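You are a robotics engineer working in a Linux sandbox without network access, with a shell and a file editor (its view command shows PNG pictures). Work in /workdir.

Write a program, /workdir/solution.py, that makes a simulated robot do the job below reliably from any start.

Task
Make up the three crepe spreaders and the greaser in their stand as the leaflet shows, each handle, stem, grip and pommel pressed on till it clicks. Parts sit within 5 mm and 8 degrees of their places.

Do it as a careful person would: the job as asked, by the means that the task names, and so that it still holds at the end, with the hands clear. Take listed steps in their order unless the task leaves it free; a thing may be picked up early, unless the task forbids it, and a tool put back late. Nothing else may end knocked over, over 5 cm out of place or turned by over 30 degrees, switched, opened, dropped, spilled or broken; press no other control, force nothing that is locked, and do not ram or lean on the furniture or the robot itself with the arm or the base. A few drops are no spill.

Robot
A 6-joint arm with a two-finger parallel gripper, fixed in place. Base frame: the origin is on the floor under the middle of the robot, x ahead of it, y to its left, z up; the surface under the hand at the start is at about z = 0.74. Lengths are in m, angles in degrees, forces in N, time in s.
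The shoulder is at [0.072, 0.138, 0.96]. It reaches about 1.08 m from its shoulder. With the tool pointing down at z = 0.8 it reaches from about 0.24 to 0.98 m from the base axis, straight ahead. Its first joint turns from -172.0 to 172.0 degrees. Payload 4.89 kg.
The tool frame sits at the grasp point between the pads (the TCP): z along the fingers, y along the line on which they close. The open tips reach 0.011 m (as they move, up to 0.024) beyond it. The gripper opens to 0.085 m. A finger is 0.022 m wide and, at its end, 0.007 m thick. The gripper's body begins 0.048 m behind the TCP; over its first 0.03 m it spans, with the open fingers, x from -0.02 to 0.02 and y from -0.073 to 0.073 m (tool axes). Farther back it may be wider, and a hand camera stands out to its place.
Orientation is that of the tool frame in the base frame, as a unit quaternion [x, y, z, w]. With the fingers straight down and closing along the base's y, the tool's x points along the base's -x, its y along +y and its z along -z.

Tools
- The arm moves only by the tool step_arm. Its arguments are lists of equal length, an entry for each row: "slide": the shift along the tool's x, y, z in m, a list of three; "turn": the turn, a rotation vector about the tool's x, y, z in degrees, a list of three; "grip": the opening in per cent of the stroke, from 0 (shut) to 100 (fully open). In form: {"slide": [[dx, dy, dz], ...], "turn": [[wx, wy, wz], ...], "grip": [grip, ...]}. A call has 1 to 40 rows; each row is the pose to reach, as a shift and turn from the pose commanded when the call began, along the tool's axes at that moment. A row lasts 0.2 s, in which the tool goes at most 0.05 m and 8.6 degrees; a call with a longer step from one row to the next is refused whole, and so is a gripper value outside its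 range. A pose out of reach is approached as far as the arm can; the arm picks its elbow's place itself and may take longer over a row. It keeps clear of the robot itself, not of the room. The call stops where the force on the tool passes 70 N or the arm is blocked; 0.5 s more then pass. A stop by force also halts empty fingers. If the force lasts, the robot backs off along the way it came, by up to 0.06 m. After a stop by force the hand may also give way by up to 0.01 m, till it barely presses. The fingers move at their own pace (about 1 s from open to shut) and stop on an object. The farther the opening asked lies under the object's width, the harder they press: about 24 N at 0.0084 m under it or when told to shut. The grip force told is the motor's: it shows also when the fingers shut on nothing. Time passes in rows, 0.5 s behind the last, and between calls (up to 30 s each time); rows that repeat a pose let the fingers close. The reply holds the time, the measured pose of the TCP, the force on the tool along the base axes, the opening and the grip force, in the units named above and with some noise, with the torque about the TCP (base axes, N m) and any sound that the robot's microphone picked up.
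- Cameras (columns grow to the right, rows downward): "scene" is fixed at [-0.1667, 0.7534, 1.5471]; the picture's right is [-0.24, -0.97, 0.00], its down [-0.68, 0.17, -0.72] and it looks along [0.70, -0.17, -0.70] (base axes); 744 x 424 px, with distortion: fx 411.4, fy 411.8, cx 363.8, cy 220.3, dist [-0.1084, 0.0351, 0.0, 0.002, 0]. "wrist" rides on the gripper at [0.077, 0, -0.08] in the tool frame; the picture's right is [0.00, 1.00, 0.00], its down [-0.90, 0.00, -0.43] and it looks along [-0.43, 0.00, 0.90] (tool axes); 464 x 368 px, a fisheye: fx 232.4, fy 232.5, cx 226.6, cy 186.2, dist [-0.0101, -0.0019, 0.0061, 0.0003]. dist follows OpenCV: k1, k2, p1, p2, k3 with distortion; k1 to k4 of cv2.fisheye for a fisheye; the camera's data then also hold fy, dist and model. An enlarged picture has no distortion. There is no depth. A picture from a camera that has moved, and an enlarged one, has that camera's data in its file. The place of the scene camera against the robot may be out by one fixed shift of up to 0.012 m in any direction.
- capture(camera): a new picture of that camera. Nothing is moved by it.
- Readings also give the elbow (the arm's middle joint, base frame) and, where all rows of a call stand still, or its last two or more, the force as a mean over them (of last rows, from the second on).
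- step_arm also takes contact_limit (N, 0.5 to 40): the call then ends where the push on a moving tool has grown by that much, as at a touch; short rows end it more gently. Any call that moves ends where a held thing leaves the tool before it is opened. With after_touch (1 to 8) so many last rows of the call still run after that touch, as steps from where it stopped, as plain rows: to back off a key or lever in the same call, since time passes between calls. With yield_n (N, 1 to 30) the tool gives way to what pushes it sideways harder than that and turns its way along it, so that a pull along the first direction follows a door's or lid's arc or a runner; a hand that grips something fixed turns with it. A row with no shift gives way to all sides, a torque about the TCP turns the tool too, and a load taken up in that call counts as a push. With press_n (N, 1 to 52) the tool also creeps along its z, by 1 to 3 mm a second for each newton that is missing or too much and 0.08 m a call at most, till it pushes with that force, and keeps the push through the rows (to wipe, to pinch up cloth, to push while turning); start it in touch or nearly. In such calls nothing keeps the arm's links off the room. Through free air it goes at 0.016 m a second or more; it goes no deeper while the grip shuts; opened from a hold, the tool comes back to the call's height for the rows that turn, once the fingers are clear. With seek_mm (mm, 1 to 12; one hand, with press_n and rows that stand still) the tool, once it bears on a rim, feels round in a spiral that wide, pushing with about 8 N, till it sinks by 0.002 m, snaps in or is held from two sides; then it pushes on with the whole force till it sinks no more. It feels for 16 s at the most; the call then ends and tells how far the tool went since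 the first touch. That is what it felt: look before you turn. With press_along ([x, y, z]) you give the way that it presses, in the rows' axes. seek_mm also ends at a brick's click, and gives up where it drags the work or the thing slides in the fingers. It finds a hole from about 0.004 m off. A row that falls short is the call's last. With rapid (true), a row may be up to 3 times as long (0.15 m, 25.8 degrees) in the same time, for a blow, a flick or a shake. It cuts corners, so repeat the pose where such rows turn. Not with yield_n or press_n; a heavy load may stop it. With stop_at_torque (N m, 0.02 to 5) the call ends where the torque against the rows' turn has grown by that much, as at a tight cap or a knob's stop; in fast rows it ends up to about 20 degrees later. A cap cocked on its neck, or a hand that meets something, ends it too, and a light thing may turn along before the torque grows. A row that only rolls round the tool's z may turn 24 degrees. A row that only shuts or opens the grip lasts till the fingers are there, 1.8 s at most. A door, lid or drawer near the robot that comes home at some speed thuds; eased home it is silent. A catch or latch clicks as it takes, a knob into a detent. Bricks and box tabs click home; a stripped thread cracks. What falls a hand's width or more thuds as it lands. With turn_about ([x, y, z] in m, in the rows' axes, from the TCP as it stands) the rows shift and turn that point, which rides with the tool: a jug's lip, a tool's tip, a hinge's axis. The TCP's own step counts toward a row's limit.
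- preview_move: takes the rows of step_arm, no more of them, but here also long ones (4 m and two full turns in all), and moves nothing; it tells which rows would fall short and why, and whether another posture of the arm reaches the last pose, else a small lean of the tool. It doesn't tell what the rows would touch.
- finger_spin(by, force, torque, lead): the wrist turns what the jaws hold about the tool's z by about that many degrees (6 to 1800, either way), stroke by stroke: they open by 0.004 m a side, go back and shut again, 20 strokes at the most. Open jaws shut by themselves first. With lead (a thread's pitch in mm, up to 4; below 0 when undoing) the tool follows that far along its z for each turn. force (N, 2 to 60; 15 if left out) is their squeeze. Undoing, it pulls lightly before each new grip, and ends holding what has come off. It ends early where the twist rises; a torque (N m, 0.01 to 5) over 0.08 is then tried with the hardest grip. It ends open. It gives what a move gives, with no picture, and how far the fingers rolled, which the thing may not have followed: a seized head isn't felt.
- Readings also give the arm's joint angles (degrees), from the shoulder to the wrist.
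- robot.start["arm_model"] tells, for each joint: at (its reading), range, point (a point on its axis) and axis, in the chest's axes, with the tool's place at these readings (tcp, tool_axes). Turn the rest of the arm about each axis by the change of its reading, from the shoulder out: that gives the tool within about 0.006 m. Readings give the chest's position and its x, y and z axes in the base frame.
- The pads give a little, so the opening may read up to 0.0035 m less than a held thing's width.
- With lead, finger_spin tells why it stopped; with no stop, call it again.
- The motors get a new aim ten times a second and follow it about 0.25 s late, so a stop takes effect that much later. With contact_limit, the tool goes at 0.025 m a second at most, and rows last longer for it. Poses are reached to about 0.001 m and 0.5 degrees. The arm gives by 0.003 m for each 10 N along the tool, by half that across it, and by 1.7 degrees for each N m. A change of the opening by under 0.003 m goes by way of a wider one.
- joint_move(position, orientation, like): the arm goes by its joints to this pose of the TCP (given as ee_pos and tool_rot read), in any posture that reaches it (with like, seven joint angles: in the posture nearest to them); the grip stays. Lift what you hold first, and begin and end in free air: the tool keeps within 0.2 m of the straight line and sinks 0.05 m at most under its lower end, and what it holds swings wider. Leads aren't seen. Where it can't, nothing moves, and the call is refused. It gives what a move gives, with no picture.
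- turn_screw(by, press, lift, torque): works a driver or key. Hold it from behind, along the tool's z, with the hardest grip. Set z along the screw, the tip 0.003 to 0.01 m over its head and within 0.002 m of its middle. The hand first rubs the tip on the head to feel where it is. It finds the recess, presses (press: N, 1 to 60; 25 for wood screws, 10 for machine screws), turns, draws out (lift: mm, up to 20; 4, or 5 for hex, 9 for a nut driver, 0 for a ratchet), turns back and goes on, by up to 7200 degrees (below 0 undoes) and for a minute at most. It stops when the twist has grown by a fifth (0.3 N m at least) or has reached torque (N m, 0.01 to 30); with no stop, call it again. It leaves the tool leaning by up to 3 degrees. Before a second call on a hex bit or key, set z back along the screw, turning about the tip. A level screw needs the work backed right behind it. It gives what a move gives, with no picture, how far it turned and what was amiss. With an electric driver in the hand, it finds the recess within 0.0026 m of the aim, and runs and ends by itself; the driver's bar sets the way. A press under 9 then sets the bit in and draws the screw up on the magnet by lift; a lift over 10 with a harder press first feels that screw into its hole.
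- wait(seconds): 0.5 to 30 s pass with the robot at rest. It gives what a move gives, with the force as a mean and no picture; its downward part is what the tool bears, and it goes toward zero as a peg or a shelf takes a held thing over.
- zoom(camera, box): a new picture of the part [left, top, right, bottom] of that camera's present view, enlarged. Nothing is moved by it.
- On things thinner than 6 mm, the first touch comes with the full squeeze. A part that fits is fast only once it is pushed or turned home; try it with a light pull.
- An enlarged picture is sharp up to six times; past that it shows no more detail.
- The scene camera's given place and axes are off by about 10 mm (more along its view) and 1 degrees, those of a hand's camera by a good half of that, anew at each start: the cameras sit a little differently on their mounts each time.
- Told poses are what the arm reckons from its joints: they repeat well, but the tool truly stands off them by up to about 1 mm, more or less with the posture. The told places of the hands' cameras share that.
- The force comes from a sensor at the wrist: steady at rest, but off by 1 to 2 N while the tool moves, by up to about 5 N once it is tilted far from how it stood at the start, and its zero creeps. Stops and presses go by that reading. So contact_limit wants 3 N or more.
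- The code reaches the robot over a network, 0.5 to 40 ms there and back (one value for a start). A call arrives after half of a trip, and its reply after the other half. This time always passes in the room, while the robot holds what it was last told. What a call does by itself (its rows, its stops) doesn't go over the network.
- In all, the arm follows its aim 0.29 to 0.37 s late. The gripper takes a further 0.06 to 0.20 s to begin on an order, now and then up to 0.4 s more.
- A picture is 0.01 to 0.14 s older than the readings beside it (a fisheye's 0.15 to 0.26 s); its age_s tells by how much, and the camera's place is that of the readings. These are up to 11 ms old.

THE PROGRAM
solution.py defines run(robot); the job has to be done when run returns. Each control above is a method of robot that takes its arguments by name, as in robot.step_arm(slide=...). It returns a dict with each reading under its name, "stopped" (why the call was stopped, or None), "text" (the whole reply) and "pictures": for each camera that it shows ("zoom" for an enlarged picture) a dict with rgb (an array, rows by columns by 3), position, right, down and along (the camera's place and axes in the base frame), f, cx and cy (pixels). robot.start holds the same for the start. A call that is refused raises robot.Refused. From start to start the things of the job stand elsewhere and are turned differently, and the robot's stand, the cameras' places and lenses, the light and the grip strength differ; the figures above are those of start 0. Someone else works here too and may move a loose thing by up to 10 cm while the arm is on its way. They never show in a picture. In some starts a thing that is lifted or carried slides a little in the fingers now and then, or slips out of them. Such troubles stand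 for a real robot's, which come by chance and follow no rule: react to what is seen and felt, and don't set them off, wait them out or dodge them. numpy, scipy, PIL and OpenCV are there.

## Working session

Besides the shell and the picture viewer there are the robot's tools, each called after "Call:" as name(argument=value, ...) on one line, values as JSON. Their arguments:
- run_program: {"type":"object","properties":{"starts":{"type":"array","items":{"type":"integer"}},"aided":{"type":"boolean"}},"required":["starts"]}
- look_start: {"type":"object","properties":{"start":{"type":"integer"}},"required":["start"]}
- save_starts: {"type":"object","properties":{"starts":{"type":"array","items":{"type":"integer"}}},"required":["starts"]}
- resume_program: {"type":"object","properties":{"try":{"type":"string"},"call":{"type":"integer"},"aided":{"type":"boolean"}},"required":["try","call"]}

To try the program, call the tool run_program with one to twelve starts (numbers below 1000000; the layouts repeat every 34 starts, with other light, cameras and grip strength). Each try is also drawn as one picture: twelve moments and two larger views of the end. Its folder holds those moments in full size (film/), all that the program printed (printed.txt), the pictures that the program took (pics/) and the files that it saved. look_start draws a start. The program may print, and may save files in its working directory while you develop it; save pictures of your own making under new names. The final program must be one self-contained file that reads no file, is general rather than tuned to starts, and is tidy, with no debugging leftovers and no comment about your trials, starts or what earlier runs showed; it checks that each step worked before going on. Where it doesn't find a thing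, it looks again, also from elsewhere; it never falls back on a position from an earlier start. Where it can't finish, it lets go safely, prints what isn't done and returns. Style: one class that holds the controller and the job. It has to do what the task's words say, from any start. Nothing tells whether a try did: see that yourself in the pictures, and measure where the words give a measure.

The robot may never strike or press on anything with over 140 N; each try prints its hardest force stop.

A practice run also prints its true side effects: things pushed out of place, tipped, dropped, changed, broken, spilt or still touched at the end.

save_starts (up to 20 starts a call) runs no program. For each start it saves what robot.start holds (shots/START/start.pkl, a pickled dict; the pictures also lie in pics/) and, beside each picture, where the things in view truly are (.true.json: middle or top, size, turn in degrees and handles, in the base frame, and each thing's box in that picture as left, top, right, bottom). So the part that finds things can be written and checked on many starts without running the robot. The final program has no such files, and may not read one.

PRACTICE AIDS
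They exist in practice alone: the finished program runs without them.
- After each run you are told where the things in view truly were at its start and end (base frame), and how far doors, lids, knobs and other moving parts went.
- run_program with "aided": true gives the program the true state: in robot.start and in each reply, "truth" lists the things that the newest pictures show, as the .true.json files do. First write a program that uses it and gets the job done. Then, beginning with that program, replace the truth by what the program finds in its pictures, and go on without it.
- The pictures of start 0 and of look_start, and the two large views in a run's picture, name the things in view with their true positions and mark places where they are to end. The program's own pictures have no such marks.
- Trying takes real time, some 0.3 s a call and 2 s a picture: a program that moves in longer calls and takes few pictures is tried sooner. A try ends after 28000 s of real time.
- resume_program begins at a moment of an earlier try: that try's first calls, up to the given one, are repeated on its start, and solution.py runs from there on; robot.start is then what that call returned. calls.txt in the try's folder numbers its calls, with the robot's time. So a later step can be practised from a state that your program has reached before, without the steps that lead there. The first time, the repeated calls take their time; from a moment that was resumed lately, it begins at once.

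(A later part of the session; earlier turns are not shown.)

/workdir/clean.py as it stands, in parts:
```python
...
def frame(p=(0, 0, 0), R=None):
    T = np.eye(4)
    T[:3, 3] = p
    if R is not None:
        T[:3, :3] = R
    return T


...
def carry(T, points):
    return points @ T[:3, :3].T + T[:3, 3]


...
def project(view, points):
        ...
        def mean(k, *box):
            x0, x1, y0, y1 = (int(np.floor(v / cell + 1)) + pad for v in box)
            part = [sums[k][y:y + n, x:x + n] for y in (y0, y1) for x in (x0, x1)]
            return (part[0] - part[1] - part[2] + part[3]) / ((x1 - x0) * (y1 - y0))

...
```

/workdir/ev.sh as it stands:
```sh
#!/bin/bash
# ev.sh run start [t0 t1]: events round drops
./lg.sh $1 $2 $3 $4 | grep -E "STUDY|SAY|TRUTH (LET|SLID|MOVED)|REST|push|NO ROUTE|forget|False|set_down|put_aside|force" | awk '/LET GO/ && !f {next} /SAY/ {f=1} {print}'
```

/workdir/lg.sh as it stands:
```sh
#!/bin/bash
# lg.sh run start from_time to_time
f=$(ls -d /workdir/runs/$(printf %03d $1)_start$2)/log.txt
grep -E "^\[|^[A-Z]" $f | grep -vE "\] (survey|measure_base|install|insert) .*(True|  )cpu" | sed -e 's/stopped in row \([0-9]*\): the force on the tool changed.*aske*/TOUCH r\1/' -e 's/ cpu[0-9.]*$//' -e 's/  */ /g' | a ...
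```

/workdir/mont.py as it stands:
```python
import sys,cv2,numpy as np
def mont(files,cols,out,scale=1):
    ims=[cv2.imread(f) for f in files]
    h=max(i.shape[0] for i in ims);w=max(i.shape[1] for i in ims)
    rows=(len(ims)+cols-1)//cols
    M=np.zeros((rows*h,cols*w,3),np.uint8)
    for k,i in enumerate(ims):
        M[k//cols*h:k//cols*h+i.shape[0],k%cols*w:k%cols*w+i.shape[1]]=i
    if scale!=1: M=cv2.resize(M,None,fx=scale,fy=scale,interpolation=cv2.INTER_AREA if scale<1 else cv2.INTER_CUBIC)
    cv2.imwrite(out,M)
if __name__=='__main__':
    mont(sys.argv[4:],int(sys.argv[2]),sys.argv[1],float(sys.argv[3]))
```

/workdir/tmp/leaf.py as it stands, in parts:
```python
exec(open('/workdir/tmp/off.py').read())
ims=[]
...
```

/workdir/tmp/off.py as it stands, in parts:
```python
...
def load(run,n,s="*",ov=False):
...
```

```bash
cd /workdir && ./ev.sh 21 104 | grep -A8 -B3 "red grip" | head -40; ./lg.sh 21 104 | grep -B8 -A3 "DEV DROP" | tail -14; grep -c "shove .* True" runs/021*/log.txt; grep -h "False" runs/021*/log.txt | grep -v "good False" | sed -e 's/^\[[^]]*\] //' -e 's/ cpu.*//' -e 's/False.*/False/' | sort | uniq -c | sort -rn | head -30
```

```text
[587s c287] STUDY v102 blue grip [779.02 553.43 756.26] up [0. 0. 1.] on None err [ 0.02 -1.57 -0.74]
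[628s c308] TRUTH LET GO blue grip [491. 539. 945.] [23. 23. 34.]
[667s c328] TRUTH LET GO green grip [441. 584. 920.] [23. 23. 34.]
[687s c337] TRUTH SLID red grip [ 15.3 -15.27 125.03]
[687s c337] forget red grip 
[687s c337] SAY The red grip slipped out of the fingers.
[696s c338] TRUTH LET GO red grip [261. 579. 757.] [23. 23. 34.]
[747s c380] STUDY v118 red grip [261.32 577.54 756.26] up [ 0. -0. 1.] on None err [ 0.32 -1.46 -0.74]
[776s c393] TRUTH SLID red grip [ -1.39 -0.55 -40.71]
[776s c394] gauge_hold False hold [-1.08 -0.33 31.44] axis [ 0.03 0.07 -57.3 ]
[788s c404] sticks red grip False
[788s c404] press red grip False off [-0.25 -0.07 23.65]
[792s c407] gauge_hold False hold [-1.08 -0.33 31.44] axis [ 0.03 0.07 -57.3 ]
[804s c417] sticks red grip False
[804s c417] press red grip False off [-0.03 -0.53 23.63]
[807s c420] gauge_hold False hold [-1.08 -0.33 31.44] axis [ 0.03 0.07 -57.3 ]
[819s c430] sticks red grip False
[819s c430] press red grip False off [ 0.46 -0.84 23.64]
[822s c433] gauge_hold False hold [-1.08 -0.33 31.44] axis [ 0.03 0.07 -57.3 ]
[822s c433] insert red grip False
[827s c435] gauge_hold False hold [-1.08 -0.33 31.44] axis [ 0.03 0.07 -57.3 ]
[834s c439] TRUTH SLID red grip [ 0.74 9.5 21.54]
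[836s c440] TRUTH LET GO red grip [174. 592. 823.] [23. 23. 34.]
[836s c440] forget red grip 
[836s c440] set_down True
[836s c440] put_aside 
[844s c441] TRUTH MOVED red grip [174. 592. 823.] [-487. 357. 11.]
[875s c453] STUDY v136 red grip none
[982s c500] SAY Stopped: not found: red grip.
[989s c501] SAY Not in place: red grip, felt puck, greaser stem, black pommel.
[989s c501] SAY real 1318 cpu 57 views 167
[574s c282] TRUTH LET GO blue grip [779. 555. 757.] [23. 23. 34.]
--
[667s c328] survey 
[667s c328] survey 
[667s c328] choose_move red grip cost 0.3 w0.023 pick [448.1 310.9 770.1] y-157.5 l179.9 dare 0.0 
[672s c331] v116 fit red grip 1.00/220 [448.6 310.7 739.6] y0.0 l0.1 d[ 0.51 -0.22 0.17] a0.1 err[-0.35 -0.32 -0.65]
[679s c334] pick red grip True
[679s c335] v117 fit red grip 1.00/95 [449.3 310.6 789.4] y0.0 l0.3 d[ 0.96 0.01 -0.54] a0.2 err[ 0.21 -0.41 -0.89]
[679s c335] gauge_hold True hold [-0.68 -0.25 31.31] axis [ 0.29 -0.15 -57.3 ]
[687s c337] TRUTH SLID red grip [ 15.3 -15.27 125.03]
[687s c337] [243.4 592.1 895.5] y-81.7 l179.7 F [-0.3, -0.2, 0.4] w 0.0 DEV DROP 
[687s c337] forget red grip 
[687s c337] SAY The red grip slipped out of the fingers.
[696s c338] TRUTH LET GO red grip [261. 579. 757.] [23. 23. 34.]
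runs/021_start102/log.txt:0
runs/021_start103/log.txt:0
runs/021_start104/log.txt:0
runs/021_start105/log.txt:0
runs/021_start106/log.txt:0
runs/021_start107/log.txt:0
runs/021_start108/log.txt:1
runs/021_start84/log.txt:0
     16 sticks greaser stem False
     16 press greaser stem False
     13 gauge_hold False
      4 sticks red grip False
      4 press red grip False
      3 sticks medium handle False
      3 press medium handle False
      2 sticks long handle False
      2 press long handle False
      1 sticks short handle False
      1 set_down rack False
      1 push red grip False
      1 push green grip False
      1 press short handle False
      1 pick felt puck False
      1 insert red grip False
      1 insert medium handle False
      1 insert greaser stem False
      1 confirm red grip False
      1 confirm green grip False
      1 choose_move long bar NO GRASP False
```

```bash
cd /workdir && ./lg.sh 21 104 745 845 | grep -v "fit red grip 0" | head -60; python mont.py tmp/m.png 4 0.7 runs/021_start104/v/12[3-8].jpg runs/021_start104/v/13[45].jpg
```

```text
[747s c380] STUDY v118 red grip [261.32 577.54 756.26] up [ 0. -0. 1.] on None err [ 0.32 -1.46 -0.74]
[747s c380] survey 
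[747s c380] survey 
[747s c380] choose_move red grip cost 0.4 w0.023 pick [261.3 577.5 770.2] y-168.8 l180.0 dare 0.0 
[769s c391] pick red grip True
[769s c392] v124 fit red grip 1.00/93 [262.8 578.1 788.9] y-18.8 l0.3 d[ 0.48 -0.37 -0.66] a0.3 err[ 0.75 -0.9 -1.39]
[769s c392] gauge_hold True hold [-1.08 -0.33 31.44] axis [ 0.03 0.07 -57.3 ]
[776s c393] TRUTH SLID red grip [ -1.39 -0.55 -40.71]
[776s c394] gauge_hold False hold [-1.08 -0.33 31.44] axis [ 0.03 0.07 -57.3 ]
[776s c395] v126 fit short handle 0.98/166 [389.8 626.5 780.3] y49.2 l0.3 d[-0.7 0.14 0.14] a0.3 err[-0.12 -1.22 0.25]
[776s c395] measure_base red grip True
[786s c401] [389.9 626.5 924.5] y-85.4 l179.9 F [-0.3, 0.4, 1.1] w 0.0269 TOUCH r17 
[787s c402] [390.2 626.7 924.3] y-85.4 l179.5 F [-0.3, -0.2, 2.2] w 0.0269 TOUCH r5 
[788s c404] v127 fit short bar 0.96/110 [389.4 626.5 754.4] y49.1 l0.0 d[-1.19 -0.09 0.29] a0.1 err[-0.61 -1.45 0.41]
[788s c404] v127 fit short bar 0.81/112 [390.7 625.5 760.5] y49.1 l0.1 d[ 0.14 -1.1 -0.6 ] a0.0 err[ 0.72 -2.47 6.52]
[788s c404] sticks red grip False
[788s c404] press red grip False off [-0.25 -0.07 23.65]
[792s c407] gauge_hold False hold [-1.08 -0.33 31.44] axis [ 0.03 0.07 -57.3 ]
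[792s c408] v129 fit short handle 0.99/164 [389.8 626.2 780.3] y49.2 l0.3 d[ 0.05 -0.28 0.08] a0.0 err[-0.07 -1.5 0.34]
[792s c408] measure_base red grip True
[801s c414] [389.8 625.8 924.4] y-85.4 l179.5 F [-0.2, 0.0, 1.3] w 0.0262 TOUCH r17 
[803s c415] [390.3 626.2 924.3] y-85.4 l179.8 F [-0.1, 0.3, 1.6] w 0.0262 TOUCH r5 
[804s c417] v130 fit short bar 0.96/109 [389.4 626.8 754.5] y49.2 l0.0 d[-1.18 0.18 0.38] a0.0 err[-0.6 -1.19 0.5 ]
[804s c417] v130 fit short bar 0.79/112 [390.7 625.8 760.7] y49.2 l0.1 d[ 0.16 -0.88 -0.47] a0.0 err[ 0.74 -2.24 6.65]
[804s c417] sticks red grip False
[804s c417] press red grip False off [-0.03 -0.53 23.63]
[807s c420] gauge_hold False hold [-1.08 -0.33 31.44] axis [ 0.03 0.07 -57.3 ]
[807s c421] v132 fit short handle 0.98/164 [389.8 626.1 780.5] y49.2 l0.7 d[0.28 0.26 0.12] a0.4 err[ 0.21 -1.25 0.45]
[807s c421] measure_base red grip True
[816s c427] [390.2 628.5 924.6] y-85.4 l179.8 F [0.3, 0.1, 1.6] w 0.0262 TOUCH r16 
[818s c428] [390.7 628.8 924.6] y-85.4 l179.8 F [0.4, 0.4, 1.8] w 0.0262 TOUCH r5 
[819s c430] v133 fit short bar 0.97/109 [389.5 626.6 754.6] y49.1 l0.0 d[-1.06 -0.01 0.47] a0.1 err[-0.48 -1.38 0.59]
[819s c430] v133 fit short bar 0.85/112 [390.7 625.7 760.3] y49.2 l0.1 d[ 0.19 -0.92 -0.83] a0.0 err[ 0.77 -2.28 6.28]
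[819s c430] sticks red grip False
[819s c430] press red grip False off [ 0.46 -0.84 23.64]
[822s c433] gauge_hold False hold [-1.08 -0.33 31.44] axis [ 0.03 0.07 -57.3 ]
[822s c433] insert red grip False
[827s c435] gauge_hold False hold [-1.08 -0.33 31.44] axis [ 0.03 0.07 -57.3 ]
[834s c439] TRUTH SLID red grip [ 0.74 9.5 21.54]
[836s c440] TRUTH LET GO red grip [174. 592. 823.] [23. 23. 34.]
[836s c440] forget red grip 
[836s c440] set_down True
[836s c440] put_aside 
[844s c441] TRUTH MOVED red grip [174. 592. 823.] [-487. 357. 11.]
[844s c441] [ 287.4 644.2 1077.9] y1.1 l160.0 F [-0.7, 0.0, 0.6] w 0.0851 thud, thud, thud
```

View /workdir/tmp/m.png

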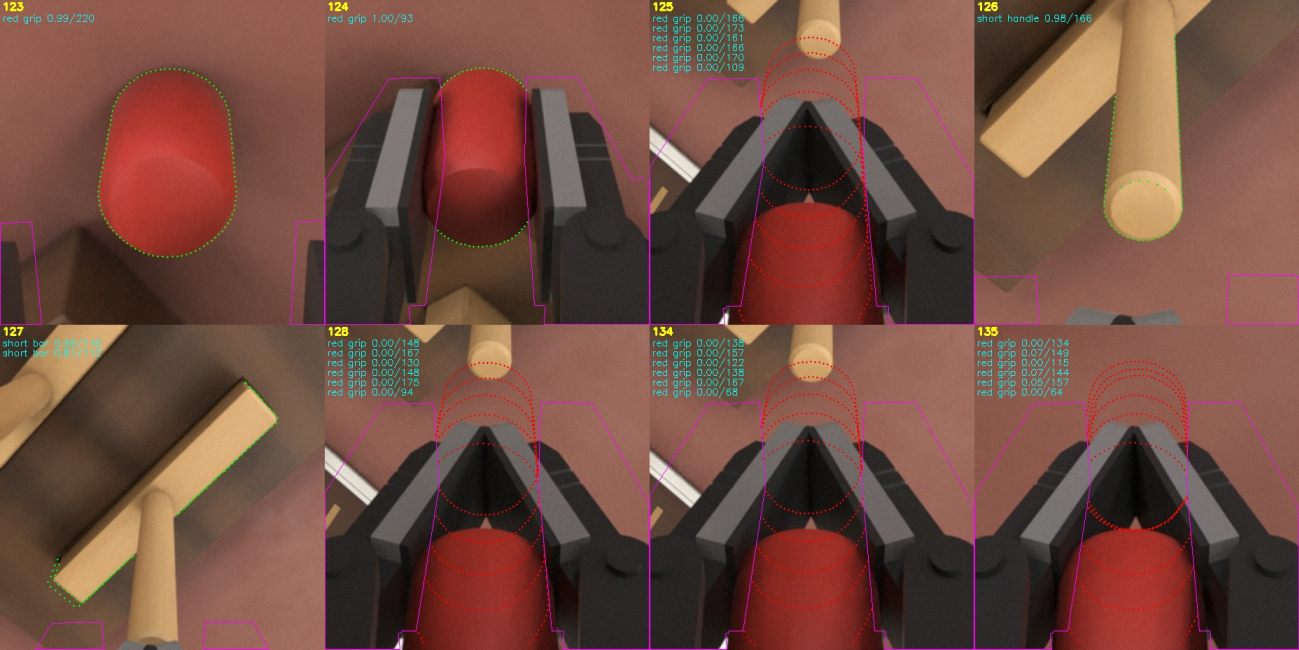

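```bash
cd /workdir && grep -H "TRUTH SLID" runs/01[3-9]*/log.txt runs/02*/log.txt | sed -e 's|runs/||' -e 's|/log.txt||' | awk -F'[][]' '{split($4,a," "); if (a[3]<-6 && a[3]>-80 && a[1]^2<400 && a[2]^2<400) print}' | head -20; grep -c "press greaser stem False" runs/019*/log.txt runs/02*/log.txt | grep -v ":0"; grep -c "gauge_hold False" runs/019*/log.txt runs/02*/log.txt | grep -v ":0"
```

```text
014_start19:[119s c60] TRUTH SLID long bar [ -0.13   0.26 -11.9 ]
014_start41:[212s c113] TRUTH SLID short bar [ -6.46  -8.73 -22.5 ]
015_start43:[311s c182] TRUTH SLID short handle [  1.48   0.27 -18.87]
015_start47:[366s c201] TRUTH SLID short handle [  0.54  -0.29 -19.7 ]
015_start47:[384s c214] TRUTH SLID short handle [ 1.03 -0.11 -8.62]
015_start50:[733s c404] TRUTH SLID medium handle [ 0.45 -0.66 -8.5 ]
016_start44:[383s c205] TRUTH SLID medium handle [ 1.38  0.45 -6.59]
016_start50:[407s c203] TRUTH SLID long handle [ -0.56  -0.3  -11.14]
016_start50:[823s c430] TRUTH SLID medium handle [-0.02  0.1  -9.8 ]
016_start50:[854s c457] TRUTH SLID medium handle [  1.75   0.15 -24.93]
017_start50:[510s c237] TRUTH SLID medium handle [ 8.67  0.08 -7.83]
017_start52:[609s c246] TRUTH SLID long handle [  1.05   0.01 -10.41]
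018_start50:[505s c255] TRUTH SLID medium handle [ 5.49 -0.32 -8.97]
018_start50:[614s c305] TRUTH SLID short handle [ 0.34 -0.26 -7.2 ]
018_start52:[275s c159] TRUTH SLID long handle [  0.42  -0.26 -11.41]
018_start68:[250s c150] TRUTH SLID medium handle [  1.44   1.47 -10.91]
018_start69:[650s c316] TRUTH SLID red grip [  5.82  -0.13 -11.56]
018_start69:[793s c377] TRUTH SLID red grip [  7.24  -0.06 -17.92]
018_start69:[812s c384] TRUTH SLID red grip [  2.95  -0.96 -22.18]
021_start104:[776s c393] TRUTH SLID red grip [ -1.39  -0.55 -40.71]
runs/021_start102/log.txt:16
runs/020_start80/log.txt:1
runs/020_start83/log.txt:2
runs/020_start85/log.txt:1
runs/020_start87/log.txt:2
runs/021_start103/log.txt:6
runs/021_start104/log.txt:5
runs/021_start108/log.txt:1
runs/021_start84/log.txt:1
```

```bash
cd /workdir && ./ev.sh 21 102 | tail -50 | cut -c1-140; ./lg.sh 21 102 | grep -E "gauge_hold|press greaser|choose_move greaser" | tail -34 | head -16
```

```text
[652s c323] TRUTH LET GO felt puck [573. 637. 775.] [55. 55. 28.]
[673s c338] TRUTH SLID greaser stem [ 4.04 -4.55 44.09]
[673s c338] forget greaser stem 
[673s c338] SAY The greaser stem slipped out of the fingers.
[682s c339] TRUTH LET GO greaser stem [860. 419. 808.] [52. 52. 74.]
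[697s c345] STUDY v113 greaser stem [859.46 418.47 807.72] up [ 0.57 -0. 0.82] on None err [-0.54 -0.53 -0.28]
[733s c365] sticks greaser stem False
[733s c365] press greaser stem False off [ 0.91 -0.04 21.63]
[752s c380] sticks greaser stem False
[752s c380] press greaser stem False off [ 0.79 -0.24 8.19]
[768s c393] sticks greaser stem False
[768s c393] press greaser stem False off [-0.49 -0.74 25.07]
[782s c406] sticks greaser stem False
[782s c406] press greaser stem False off [-0.11 -0.31 24.8 ]
[798s c420] sticks greaser stem False
[798s c420] press greaser stem False off [ 1.32 -0.06 21.39]
[814s c433] sticks greaser stem False
[814s c433] press greaser stem False off [ 0.09 0.25 24.13]
[833s c446] sticks greaser stem False
[833s c446] press greaser stem False off [-0.17 -0.67 24.01]
[847s c459] sticks greaser stem False
[847s c459] press greaser stem False off [-0.51 -0.5 24.26]
[875s c474] sticks greaser stem False
[875s c474] press greaser stem False off [-0.2 -0.59 8.44]
[877s c475] insert greaser stem False
[877s c475] set_down rack False
[896s c482] TRUTH LET GO greaser stem [299. 603. 772.] [52. 52. 74.]
[896s c482] forget greaser stem 
[896s c482] set_down True
[896s c482] put_aside 
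[946s c502] STUDY v147 greaser stem [299.09 602.86 771.67] up [0.57 0. 0.82] on None err [ 0.09 -0.14 -0.33]
[998s c526] sticks greaser stem False
[998s c526] press greaser stem False off [-0.05 -0.11 22.54]
[1015s c538] sticks greaser stem False
[1015s c538] press greaser stem False off [0.38 0.52 8.77]
[1033s c554] sticks greaser stem False
[1033s c554] press greaser stem False off [-0.24 0.64 24.23]
[1048s c567] sticks greaser stem False
[1048s c567] press greaser stem False off [-0.33 -0.28 22.34]
[1064s c580] sticks greaser stem False
[1064s c580] press greaser stem False off [-0.08 -0.5 24.07]
[1079s c593] sticks greaser stem False
[1079s c593] press greaser stem False off [ 0.37 0.15 21.55]
[1093s c606] sticks greaser stem False
[1093s c606] press greaser stem False off [ 0.02 0.25 24.91]
[1120s c620] TRUTH LET GO greaser stem [573. 637. 810.] [52. 52. 74.]
[1136s c625] push greaser stem True
[1170s c644] TRUTH LET GO black pommel [573. 637. 848.] [34. 34. 33.]
[1207s c653] SAY The spreaders and the greaser are made up.
[1207s c653] SAY real 1729 cpu 65 views 189
[771s c396] gauge_hold True hold [ 0.51 0.13 76.23] axis [ -0.11 0.31 -57.3 ]
[782s c406] press greaser stem False off [-0.11 -0.31 24.8 ]
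[785s c409] gauge_hold True hold [-4.11 0.4 78.42] axis [ 10.78 0.26 -56.28]
[798s c420] press greaser stem False off [ 1.32 -0.06 21.39]
[802s c423] gauge_hold True hold [ 1.05 0.3 76.5 ] axis [ -1.29 0.38 -57.28]
[814s c433] press greaser stem False off [ 0.09 0.25 24.13]
[822s c436] gauge_hold True hold [ 0.77 0.12 76.81] axis [ -1.27 0.38 -57.28]
[833s c446] press greaser stem False off [-0.17 -0.67 24.01]
[836s c449] gauge_hold True hold [ 0.78 0.27 76.73] axis [ -1.3 0.29 -57.28]
[847s c459] press greaser stem False off [-0.51 -0.5 24.26]
[860s c463] gauge_hold True hold [ 0.91 0.26 76.68] axis [ -1.33 0.38 -57.28]
[875s c474] press greaser stem False off [-0.2 -0.59 8.44]
[888s c478] gauge_hold True hold [ 0.31 0.28 77.27] axis [ -1.21 0.37 -57.29]
[946s c502] choose_move greaser stem cost 0.6 w0.012 pick [290.4 582.4 803.7] y-112.9 l145.3 dare 0.0 
[977s c511] gauge_hold True hold [-1.79 0.69 76.68] axis [ 0.32 -0.18 -57.3 ]
[983s c513] gauge_hold True hold [-5.52 0.73 77.51] axis [ 11.67 -0.25 -56.1 ]
```

```bash
cd /workdir && ./lg.sh 21 102 700 800 | cut -c1-130; python mont.py tmp/m.png 4 0.6 runs/021_start102/v/12[0-7].jpg; ls runs/021_start102/film
```

```text
[706s c348] v117 fit greaser stem 0.98/226 [874.2 403.8 777.1] y-46.0 l34.6 d[ 0.17 0.41 -0.18] a0.4 err[-0.37 -0.12 -0.46]
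[713s c351] pick greaser stem True
[713s c352] v118 fit greaser stem 0.87/165 [875.1 403.7 827. ] y-45.9 l35.0 d[ 0.64 -0.25 0.31] a0.4 err[ 0.22 -0.19 0.34]
[713s c352] v118 fit greaser stem 0.87/165 [875.1 403.7 827.1] y-45.9 l35.0 d[ 0.62 -0.23 0.33] a0.5 err[ 0.2 -0.17 0.36]
[713s c352] v118 fit greaser stem 0.78/165 [874. 404.7 826.8] y-45.9 l32.2 d[ 0.6 -0.32 9.11] a2.4 err[ 0.18 -0.26 1.14]
[713s c352] v118 fit greaser stem 0.87/165 [875. 403.7 827.1] y-45.9 l35.0 d[ 0.62 -0.21 -7.66] a0.5 err[ 0.2 -0.15 0.37]
[713s c352] v118 fit greaser stem 0.88/165 [875.1 403.6 827.1] y-45.9 l35.0 d[ 0.63 -0.23 0.33] a0.5 err[ 0.21 -0.17 0.36]
[713s c352] v118 fit greaser stem 0.78/165 [874. 404.7 826.8] y-45.9 l32.2 d[ 0.61 -0.34 17.12] a2.4 err[ 0.19 -0.28 1.14]
[713s c352] v118 fit greaser stem 0.29/164 [871.8 406.6 831.9] y-45.9 l34.6 d[ -2.41 2.57 -10.62] a0.0 err[-2.82 2.63 5.4 ]
[713s c352] gauge_hold True hold [-0.96 -0.02 76.77] axis [ 0.63 0.16 -57.3 ]
[720s c354] v119 fit greaser stem 0.81/165 [608.6 651.8 823.3] y23.8 l0.6 d[-1.11 -0.43 0.9 ] a0.4 err[-1.07 0.08 0.33]
[720s c354] v119 fit greaser stem 0.80/165 [608.6 651.8 823.4] y23.8 l0.6 d[-1.12 -0.43 0.92] a0.4 err[-1.08 0.08 0.35]
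[720s c354] v119 fit greaser stem 0.75/166 [609.5 652.3 822.8] y23.8 l1.5 d[-1.41 -0.54 8.37] a1.7 err[-1.36 -0.03 -0.21]
[720s c354] v119 fit greaser stem 0.80/165 [608.6 651.8 823.4] y23.8 l0.6 d[-1.15 -0.44 -7.02] a0.3 err[-1.11 0.07 0.41]
[720s c354] v119 fit greaser stem 0.80/165 [608.6 651.8 823.4] y23.8 l0.6 d[-1.13 -0.43 0.93] a0.4 err[-1.08 0.07 0.36]
[720s c354] v119 fit greaser stem 0.90/162 [613.3 654.3 821.2] y23.8 l11.0 d[-3.2 -1.13 14.1 ] a11.2 err[-3.16 -0.63 -2.47]
[720s c354] gauge_hold True hold [-5.1 0.34 78.29] axis [ 11.76 -0.07 -56.08]
[720s c355] v120 fit felt puck 1.00/179 [572.7 636.8 760.7] y68.8 l0.0 d[0.13 0.19 0.4 ] a0.0 err[-0.29 -0.24 -0.31]
[720s c355] measure_base greaser stem True
[730s c361] [583.2 641.2 863.5] y-156.2 l167.9 F [-0.2, 0.5, 1.6] w 0.0118 TOUCH r12 
[731s c362] [584. 641.3 863.3] y-156.2 l168.0 F [0.1, 0.6, 1.4] w 0.0118 TOUCH r5 
[733s c365] v121 fit felt puck 1.00/31 [572.4 636.3 760.7] y68.8 l0.1 d[-0.32 -0.44 0.04] a0.0 err[-0.61 0.33 -0.27]
[733s c365] v121 fit felt puck 0.82/34 [572.5 636.4 767.5] y68.8 l0.0 d[-0.18 -0.33 -0.18] a0.0 err[-0.47 0.43 6.5 ]
[733s c365] sticks greaser stem False
[733s c365] press greaser stem False off [ 0.91 -0.04 21.63]
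[736s c368] v122 fit greaser stem 0.79/164 [598.6 612.9 824.7] y16.0 l0.5 d[-0.35 -0.28 0.67] a0.2 err[-3.1 -0.07 -2.32]
[736s c368] v122 fit greaser stem 0.77/164 [598.6 612.9 824.9] y16.0 l0.4 d[-0.4 -0.32 0.91] a0.2 err[-3.15 -0.11 -2.08]
[736s c368] v122 fit greaser stem 0.80/165 [598.5 613. 824.3] y16.0 l0.7 d[-0.27 -0.23 8.31] a0.3 err[-3.02 -0.02 -2.68]
[736s c368] v122 fit greaser stem 0.80/166 [597.8 612.6 825.5] y16.0 l2.5 d[ 0.14 -0.25 -6.5 ] a2.1 err[-2.61 -0.04 -1.49]
[736s c368] v122 fit greaser stem 0.78/164 [598.6 612.9 825. ] y16.0 l0.4 d[-0.42 -0.33 0.98] a0.2 err[-3.17 -0.12 -2.01]
[736s c368] v122 fit greaser stem 0.72/165 [599.1 613.2 823.9] y16.0 l0.9 d[-0.68 -0.3 15.86] a1.3 err[-3.44 -0.09 -3.13]
[736s c368] v122 fit greaser stem 0.95/167 [594.9 611.6 826.4] y16.1 l12.3 d[ 3.27 0.51 -14.5 ] a11.9 err[ 0.52 0.72 -1.48]
[736s c368] gauge_hold True hold [-0.32 0.27 76.94] axis [ -0.12 0.14 -57.3 ]
[736s c369] v123 fit felt puck 1.00/102 [572.7 636.3 760.7] y68.8 l0.0 d[-0.04 -0.44 0.01] a0.0 err[-0.33 0.32 -0.3 ]
[736s c369] measure_base greaser stem True
[748s c375] [573.1 635.9 848.9] y-163.6 l179.5 F [-0.3, 0.0, 1.4] w 0.0118 TOUCH r20 
[752s c380] v124 fit felt puck 1.00/34 [572.7 635.9 760.6] y68.8 l0.1 d[ 0.02 -0.41 -0.13] a0.0 err[-0.31 -0.09 -0.43]
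[752s c380] v124 fit felt puck 0.56/50 [572.8 636. 767.6] y68.8 l0.0 d[ 0.1 -0.34 -0.06] a0.0 err[-0.23 -0.02 6.63]
[752s c380] sticks greaser stem False
[752s c380] press greaser stem False off [ 0.79 -0.24 8.19]
[756s c383] v125 fit greaser stem 0.83/167 [608.2 651.6 824.7] y23.4 l0.3 d[-0.93 -0.6 0.78] a0.1 err[-0.83 -0.2 -0.25]
[756s c383] v125 fit greaser stem 0.83/167 [608.2 651.6 824.8] y23.4 l0.3 d[-0.97 -0.62 0.84] a0.1 err[-0.86 -0.21 -0.2 ]
[756s c383] v125 fit greaser stem 0.78/165 [609.2 652.1 824.2] y23.4 l2.1 d[-1.25 -0.69 8.24] a2.1 err[-1.15 -0.29 -0.79]
[756s c383] v125 fit greaser stem 0.81/167 [608.2 651.6 824.9] y23.4 l0.3 d[-0.99 -0.64 -7.1 ] a0.1 err[-0.89 -0.23 -0.14]
[756s c383] v125 fit greaser stem 0.82/167 [608.2 651.6 824.8] y23.4 l0.3 d[-0.97 -0.62 0.85] a0.1 err[-0.87 -0.22 -0.19]
[756s c383] v125 fit greaser stem 0.89/163 [613. 654.1 822.7] y23.4 l11.8 d[-3.06 -1.26 13.92] a11.8 err[-2.96 -0.85 -3.11]
[756s c383] v125 fit greaser stem 0.82/167 [608.2 651.6 824.9] y23.4 l0.2 d[ -1. -0.64 -15.09] a0.1 err[-0.9 -0.24 -0.12]
[756s c383] gauge_hold True hold [ 0.49 0.14 76.3 ] axis [ -0.14 0.29 -57.3 ]
[756s c384] v126 fit felt puck 1.00/171 [572.6 636. 760.8] y68.8 l0.1 d[-0.04 -0.3 0.13] a0.0 err[-0.37 0.02 -0.17]
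[756s c384] measure_base greaser stem True
[765s c390] [575.8 636.4 864.9] y-156.3 l179.8 F [-0.3, 0.3, 0.7] w 0.0118 TOUCH r10 
[767s c391] [575.8 636.5 864.9] y-156.3 l179.7 F [0.1, 0.3, 1.1] w 0.0118 TOUCH r5 
[768s c393] v127 fit felt puck 1.00/39 [572.5 636. 760.9] y68.8 l0.1 d[-0.12 -0.05 0.07] a0.0 err[-0.49 -0.03 -0.1 ]
[768s c393] v127 fit felt puck 0.68/44 [572.6 636.1 767.7] y68.8 l0.1 d[ 0. 0.05 -0.17] a0.0 err[-0.37 0.07 6.66]
[768s c393] sticks greaser stem False
[768s c393] press greaser stem False off [-0.49 -0.74 25.07]
[771s c396] v128 fit greaser stem 0.85/166 [608.9 651.7 824.6] y23.9 l0.2 d[-0.3 -0.17 0.01] a0.0 err[-1.16 -0.23 -0.39]
[771s c396] v128 fit greaser stem 0.85/166 [608.9 651.7 824.6] y23.9 l0.2 d[-0.31 -0.18 0.02] a0.0 err[-1.16 -0.23 -0.38]
[771s c396] v128 fit greaser stem 0.84/164 [609.7 652.1 824.4] y23.9 l1.4 d[-0.28 -0.1 7.75] a1.3 err[-1.14 -0.15 -0.65]
[771s c396] v128 fit greaser stem 0.84/166 [608.9 651.7 824.7] y23.9 l0.2 d[-0.33 -0.19 -7.93] a0.0 err[-1.19 -0.25 -0.33]
[771s c396] v128 fit greaser stem 0.85/166 [608.9 651.7 824.6] y23.9 l0.2 d[-0.3 -0.18 0.01] a0.0 err[-1.16 -0.23 -0.39]
[771s c396] v128 fit greaser stem 0.90/163 [613.7 654.1 822.6] y23.9 l11.9 d[-2.46 -0.83 13.21] a11.8 err[-3.32 -0.89 -3.19]
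[771s c396] v128 fit greaser stem 0.84/166 [608.9 651.7 824.7] y23.9 l0.2 d[ -0.34 -0.2 -15.91] a0.0 err[-1.2 -0.25 -0.31]
[771s c396] gauge_hold True hold [ 0.51 0.13 76.23] axis [ -0.11 0.31 -57.3 ]
[771s c397] v129 fit felt puck 1.00/171 [572.8 636.1 760.7] y68.8 l0.1 d[ 0.12 0.06 -0.15] a0.0 err[-0.25 0.08 -0.33]
[771s c397] measure_base greaser stem True
[779s c403] [570.6 634.3 865. ] y-156.1 l179.5 F [-0.1, 0.3, 1.6] w 0.0118 TOUCH r9 
[781s c404] [570.9 634.5 865. ] y-156.5 l179.5 F [0.4, 0.2, 1.7] w 0.0118 TOUCH r6 
[782s c406] v130 fit felt puck 1.00/22 [572.7 635.9 760.7] y68.8 l0.1 d[-0.03 -0.18 0.01] a0.0 err[-0.28 -0.1 -0.31]
[782s c406] v130 fit felt puck 0.96/23 [572.8 636. 767.7] y68.8 l0.0 d[ 0.04 -0.13 -0.01] a0.0 err[-0.21 -0.05 6.66]
[782s c406] sticks greaser stem False
[782s c406] press greaser stem False off [-0.11 -0.31 24.8 ]
[785s c409] v131 fit greaser stem 0.81/167 [609.1 651.4 823.9] y24.2 l0.7 d[-0.43 -0.44 0.42] a0.8 err[-0.54 -0.37 -0.11]
[785s c409] v131 fit greaser stem 0.81/167 [609. 651.4 823.8] y24.2 l0.8 d[-0.4 -0.42 0.37] a0.9 err[-0.51 -0.36 -0.16]
[785s c409] v131 fit greaser stem 0.85/165 [612.6 653.3 822. ] y24.1 l7.6 d[-1.77 -0.71 6.19] a7.5 err[-1.88 -0.65 -2.34]
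[785s c409] v131 fit greaser stem 0.81/167 [609. 651.4 823.9] y24.2 l0.8 d[-0.43 -0.43 -7.58] a0.9 err[-0.54 -0.37 -0.11]
[785s c409] v131 fit greaser stem 0.81/167 [609. 651.4 823.8] y24.2 l0.8 d[-0.4 -0.42 0.37] a0.9 err[-0.51 -0.36 -0.16]
[785s c409] v131 fit greaser stem 0.90/163 [613.9 653.9 821.6] y24.1 l11.0 d[-2.44 -1.04 13.46] a10.9 err[-2.56 -0.98 -3.07]
[785s c409] gauge_hold True hold [-4.11 0.4 78.42] axis [ 10.78 0.26 -56.28]
[785s c410] v132 fit felt puck 1.00/171 [573. 635.9 760.7] y68.8 l0.1 d[ 0.21 -0.22 -0.02] a0.0 err[-0.04 -0.14 -0.34]
[785s c410] measure_base greaser stem True
[794s c416] [582.7 640.6 863.5] y-156.4 l169.2 F [-0.3, 0.6, 2.1] w 0.0118 TOUCH r12 
[796s c417] [583.3 641.2 863.4] y-155.9 l169.3 F [0.2, 0.8, 2.0] w 0.0115 TOUCH r6 
[798s c420] v133 fit felt puck 1.00/36 [572.7 636. 760.7] y68.8 l0.1 d[-0.32 0.18 0.02] a0.0 err[-0.36 0.04 -0.32]
[798s c420] v133 fit felt puck 0.83/42 [572.8 636.2 767.4] y68.8 l0.0 d[-0.19 0.29 -0.29] a0.0 err[-0.23 0.15 6.36]
[798s c420] sticks greaser stem False
[798s c420] press greaser stem False off [ 1.32 -0.06 21.39]
00_0s.png
01_41s.png
02_76s.png
03_130s.png
04_194s.png
05_277s.png
06_388s.png
07_544s.png
08_759s.png
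09_888s.png
10_1041s.png
11_1207s.png
```

View /workdir/tmp/m.png

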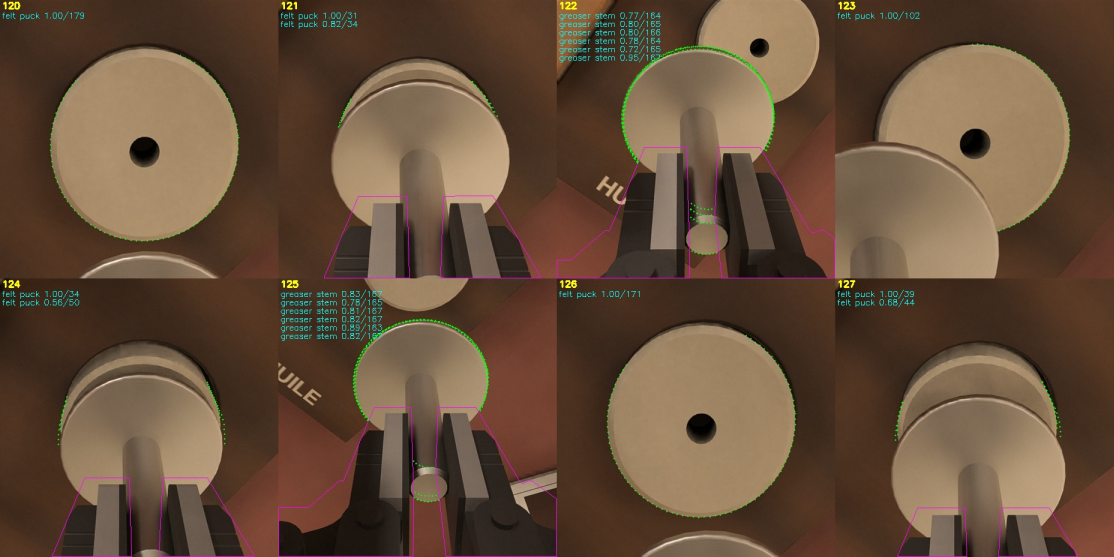

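```bash
cd /workdir && for s in 105 107 108 84; do ./lg.sh 21 $s | grep -B4 "press greaser stem" | grep -v fit | cut -c1-120; done; sed -n '374,381p' runs/021_start102/calls.txt | cut -c1-260; ./lg.sh 21 102 1100 1140 | grep -v "fit greaser" | cut -c1-130
```

```text
[546s c296] gauge_hold True hold [ 1.16 0.49 75.23] axis [ -0.6 0.05 -57.3 ]
[546s c297] measure_base greaser stem True
[557s c303] [574.5 535.6 848.7] y176.6 l179.4 F [-0.3, 1.4, -0.7] w 0.012 TOUCH r20 snap
[557s c303] press greaser stem True off [-0.24 0.36 0.29]
[596s c317] measure_base greaser stem True
[605s c323] [463. 472.5 861.7] y109.9 l171.9 F [0.2, -0.9, -0.3] w 0.012 TOUCH r12 
[608s c324] [463.8 473. 849.1] y110.3 l172.1 F [0.1, -0.9, 0.8] w 0.012 TOUCH r12 snap
[608s c324] press greaser stem True off [ 0.58 0.19 -0.72]
[1073s c494] gauge_hold True hold [ 0.91 -0.53 74.74] axis [ -0.52 -0.02 -57.3 ]
[1073s c495] measure_base greaser stem True
[1084s c501] [519.2 544.5 849. ] y176.9 l179.7 F [0.2, 0.7, 0.2] w 0.012 TOUCH r20 snap
[1084s c501] press greaser stem True off [-0.3 0.28 0.95]
[947s c474] gauge_hold True hold [ 0.16 0.06 76.14] axis [ -0.39 -0.13 -57.3 ]
[947s c475] measure_base greaser stem True
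[958s c481] [537.7 350.9 849.9] y178.7 l179.6 F [0.6, -1.0, -0.8] w 0.0115 TOUCH r19 snap
[958s c481] press greaser stem True off [0.13 0.18 0.68]
374 743.0 s step_arm
375 747.7 s step_arm
376 749.2 s step_arm
377 750.3 s step_arm
378 751.4 s step_arm
379 752.5 s step_arm
380 752.5 s zoom
381 754.4 s step_arm
[1100s c609] gauge_hold True hold [ 0.81 0.2 76.13] axis [ -2.11 0.5 -57.26]
[1100s c610] v180 fit felt puck 1.00/143 [573.4 636.7 760.5] y68.8 l0.0 d[-0.04 0.12 0.13] a0.0 err[-0.65 -0.3 -0.51]
[1100s c610] measure_base greaser stem True
[1110s c616] [572. 638.1 863. ] y120.8 l177.9 F [-0.9, -0.4, -1.1] w 0.0115 TOUCH r11 
[1114s c617] [571.4 637.9 848.2] y120.7 l177.7 F [-0.8, 0.2, 0.8] w 0.0115 TOUCH r14 
[1116s c618] press greaser stem True off [ 0.22 0.83 -0.5 ]
[1116s c618] insert greaser stem True
[1120s c620] TRUTH LET GO greaser stem [573. 637. 810.] [52. 52. 74.]
[1120s c620] survey 
[1131s c623] [573.4 636.4 870.9] y-156.1 l179.7 F [-0.6, 0.0, 0.3] w 0.0 TOUCH r16 
[1136s c625] push greaser stem True
[1136s c625] confirm greaser stem True
[1136s c625] survey 
[1136s c625] survey 
[1136s c625] choose_move black pommel cost 0.1 w0.033 pick [705.8 300.1 771.2] y-165.0 l180.0 dare 0.0 
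```

```bash
cd /workdir && for d in runs/01[3-9]* runs/02*; do n=$(grep -c "snap" $d/log.txt); ok=$(grep -c "are made up" $d/log.txt); p=$(grep -c "SAY The felt puck slipped" $d/log.txt); if [ $ok = 1 -a \( $n != 8 -o $p != 0 \) ]; then echo $d snaps $n puckdrops $p; fi; done; ./lg.sh 21 102 500 660 | grep -E "puck|thud" | grep -v "fit felt" | cut -c1-140
```

```text
runs/014_start19 snaps 8 puckdrops 1
runs/014_start37 snaps 8 puckdrops 1
runs/014_start41 snaps 8 puckdrops 1
runs/015_start49 snaps 8 puckdrops 1
runs/016_start46 snaps 8 puckdrops 1
runs/017_start44 snaps 8 puckdrops 1
runs/017_start47 snaps 8 puckdrops 1
runs/018_start48 snaps 7 puckdrops 1
runs/018_start50 snaps 8 puckdrops 2
runs/018_start51 snaps 8 puckdrops 1
runs/019_start78 snaps 8 puckdrops 1
runs/020_start80 snaps 8 puckdrops 1
runs/020_start83 snaps 8 puckdrops 1
runs/021_start102 snaps 7 puckdrops 1
runs/021_start103 snaps 8 puckdrops 1
runs/021_start105 snaps 8 puckdrops 1
runs/021_start107 snaps 8 puckdrops 1
runs/021_start108 snaps 8 puckdrops 1
[517s c271] pick felt puck True
[524s c274] TRUTH SLID felt puck [23.95 27.86 84.92]
[524s c274] forget felt puck 
[524s c274] SAY The felt puck slipped out of the fingers.
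[533s c275] TRUTH LET GO felt puck [918. 479. 754.] [55. 55. 28.]
[551s c281] STUDY v93 felt puck [917.77 478.78 753.27] up [0. 0. 1.] on None err [-0.23 -0.22 -0.73]
[551s c281] choose_move felt puck cost 1.9 w0.055 pick [915.8 477.7 772.6] y-151.4 l157.5 dare 0.0 REST None [0. 0. 1.]
[568s c287] pick felt puck True
[583s c294] TRUTH LET GO felt puck [819. 251. 754.] [55. 55. 28.]
[583s c294] forget felt puck 
[610s c303] STUDY v100 felt puck [818.95 250.79 753.27] up [ 0. -0. 1.] on None err [-0.05 -0.21 -0.73]
[610s c303] choose_move felt puck cost 0.0 w0.055 pick [818.9 250.8 773. ] y-169.6 l180.0 dare 0.0 
[629s c310] pick felt puck True
[639s c315] measure_base felt puck True
[649s c321] press felt puck True off [-0.35 -0.01 -0.07]
[649s c321] insert felt puck True
[652s c323] TRUTH LET GO felt puck [573. 637. 775.] [55. 55. 28.]
[652s c324] confirm felt puck True
```

```bash
cd /workdir && for r in "21 102" "18 48" "21 105"; do ./lg.sh $r | grep -E "fit felt puck|SAY The felt" | awk '{print $1,$3,$7}' | uniq | head -14 | tr '\n' ';'; echo; done; ./lg.sh 18 48 | grep -E "puck|stem" | grep -v " fit " | cut -c1-130 | tail -32
```

```text
[69s v19 0.89/112;[509s v91 1.00/220;[517s v92 1.00/136;[524s SAY slipped;[561s v97 0.64/220;[568s v98 1.00/151;[575s v99 0.99/151;[621s v105 1.00/220;[629s v106 0.97/143;[639s v107 1.00/143;[652s v109 1.00/139;[720s v120 1.00/179;[733s v121 1.00/31;[733s v121 0.82/34;
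[57s v15 1.00/220;[626s v111 1.00/220;[634s v112 1.00/140;[639s SAY slipped;[696s v120 1.00/220;[705s v121 0.99/141;[712s v122 0.99/141;[725s v124 1.00/138;[744s v129 1.00/165;[756s v130 1.00/33;[756s v130 0.64/45;[843s v144 0.87/147;[854s v145 0.37/138;[854s v145 0.45/127;
[68s v21 0.93/220;[435s v81 0.96/220;[447s v82 1.00/143;[453s SAY slipped;[503s v90 1.00/220;[511s v91 1.00/142;[515s v92 1.00/142;[528s v95 1.00/139;[546s v100 1.00/161;[575s v105 0.87/138;[599s v106 0.91/44;[614s v107 0.89/45;[625s v108 1.00/21;
[622s c310] choose_move felt puck cost 0.1 w0.055 pick [379.9 384.1 774.5] y-142.5 l179.9 put [625.6 430.2 795.3] y-172.3 l180.0 
[634s c316] pick felt puck True
[639s c319] TRUTH SLID felt puck [ 83.83 -13.53 47.93]
[639s c319] forget felt puck 
[639s c319] SAY The felt puck slipped out of the fingers.
[648s c320] TRUTH LET GO felt puck [500. 304. 754.] [55. 55. 28.]
[679s c332] STUDY v113 felt puck [499.47 303.33 754.32] up [ 0. -0. 1.] on None err [-0.53 -0.67 0.32]
[679s c332] choose_move felt puck cost 0.1 w0.055 pick [499.5 303.3 774. ] y-162.1 l180.0 put [625.6 430.2 795.3] y-172.3 l180.0 
[705s c339] pick felt puck True
[712s c343] measure_base felt puck True
[722s c349] press felt puck True off [0.16 0.33 1.92]
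[722s c349] insert felt puck True
[725s c351] TRUTH LET GO felt puck [626. 430. 775.] [55. 55. 28.]
[725s c352] confirm felt puck True
[725s c352] choose_move greaser stem cost 0.6 w0.012 pick [879.4 253.8 836.7] y-168.6 l179.8 put [625.2 429.6 849.6] y-179.7 l180.
[739s c362] pick greaser stem True
[744s c366] measure_base greaser stem True
[756s c374] sticks greaser stem False
[756s c374] press greaser stem False off [0.27 0.06 9.29]
[759s c376] TRUTH SLID greaser stem [ 0.65 0.56 20.3 ]
[759s c376] forget greaser stem 
[759s c376] SAY The greaser stem slipped out of the fingers.
[768s c377] TRUTH LET GO greaser stem [626. 430. 810.] [52. 52. 74.]
[797s c389] STUDY v131 greaser stem [625.65 429.67 810.95] up [0.01 0. 1. ] on felt puck err [-0.35 -0.33 0.95]
[827s c395] push greaser stem True
[827s c395] confirm greaser stem True
[854s c417] TRUTH MOVED greaser stem [626. 429. 810.] [625. 429. 817.]
[854s c419] TRUTH MOVED greaser stem [625. 429. 817.] [626. 430. 810.]
```

```bash
cd /workdir && cat > tmp/pk.py <<'EOF'
exec(open('/workdir/tmp/off.py').read())
rows=[]
for run,s,ns in ((21,102,(91,105,120,96)),(18,48,(111,120,129,116)),(21,105,(81,90,100,86))):
    row=[]
    for n in ns:
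        j,v=load(run,n,s); p=j.by['felt puck']
        T=p.T if p.T is not None else frame(np.array(j.truth['felt puck']['centre'])-p.middle)
        uv=project(v,carry(T,p.cloud)); c=uv.mean(0); r=np.ptp(uv,axis=0).max()*0.6
        M=np.array([[190/r,0,190-c[0]*190/r],[0,190/r,190-c[1]*190/r]])
        im=cv2.warpAffine(v.rgb.astype(np.uint8)[...,::-1],M,(380,380),flags=cv2.INTER_CUBIC); cv2.putText(im,f'{s} v{n}',(3,15),0,0.5,(0,255,255),1); row.append(im)
    rows.append(np.hstack(row))
cv2.imwrite('/workdir/tmp/m.png',np.vstack(rows))
EOF
python tmp/pk.py
```

```text
(no output)
```

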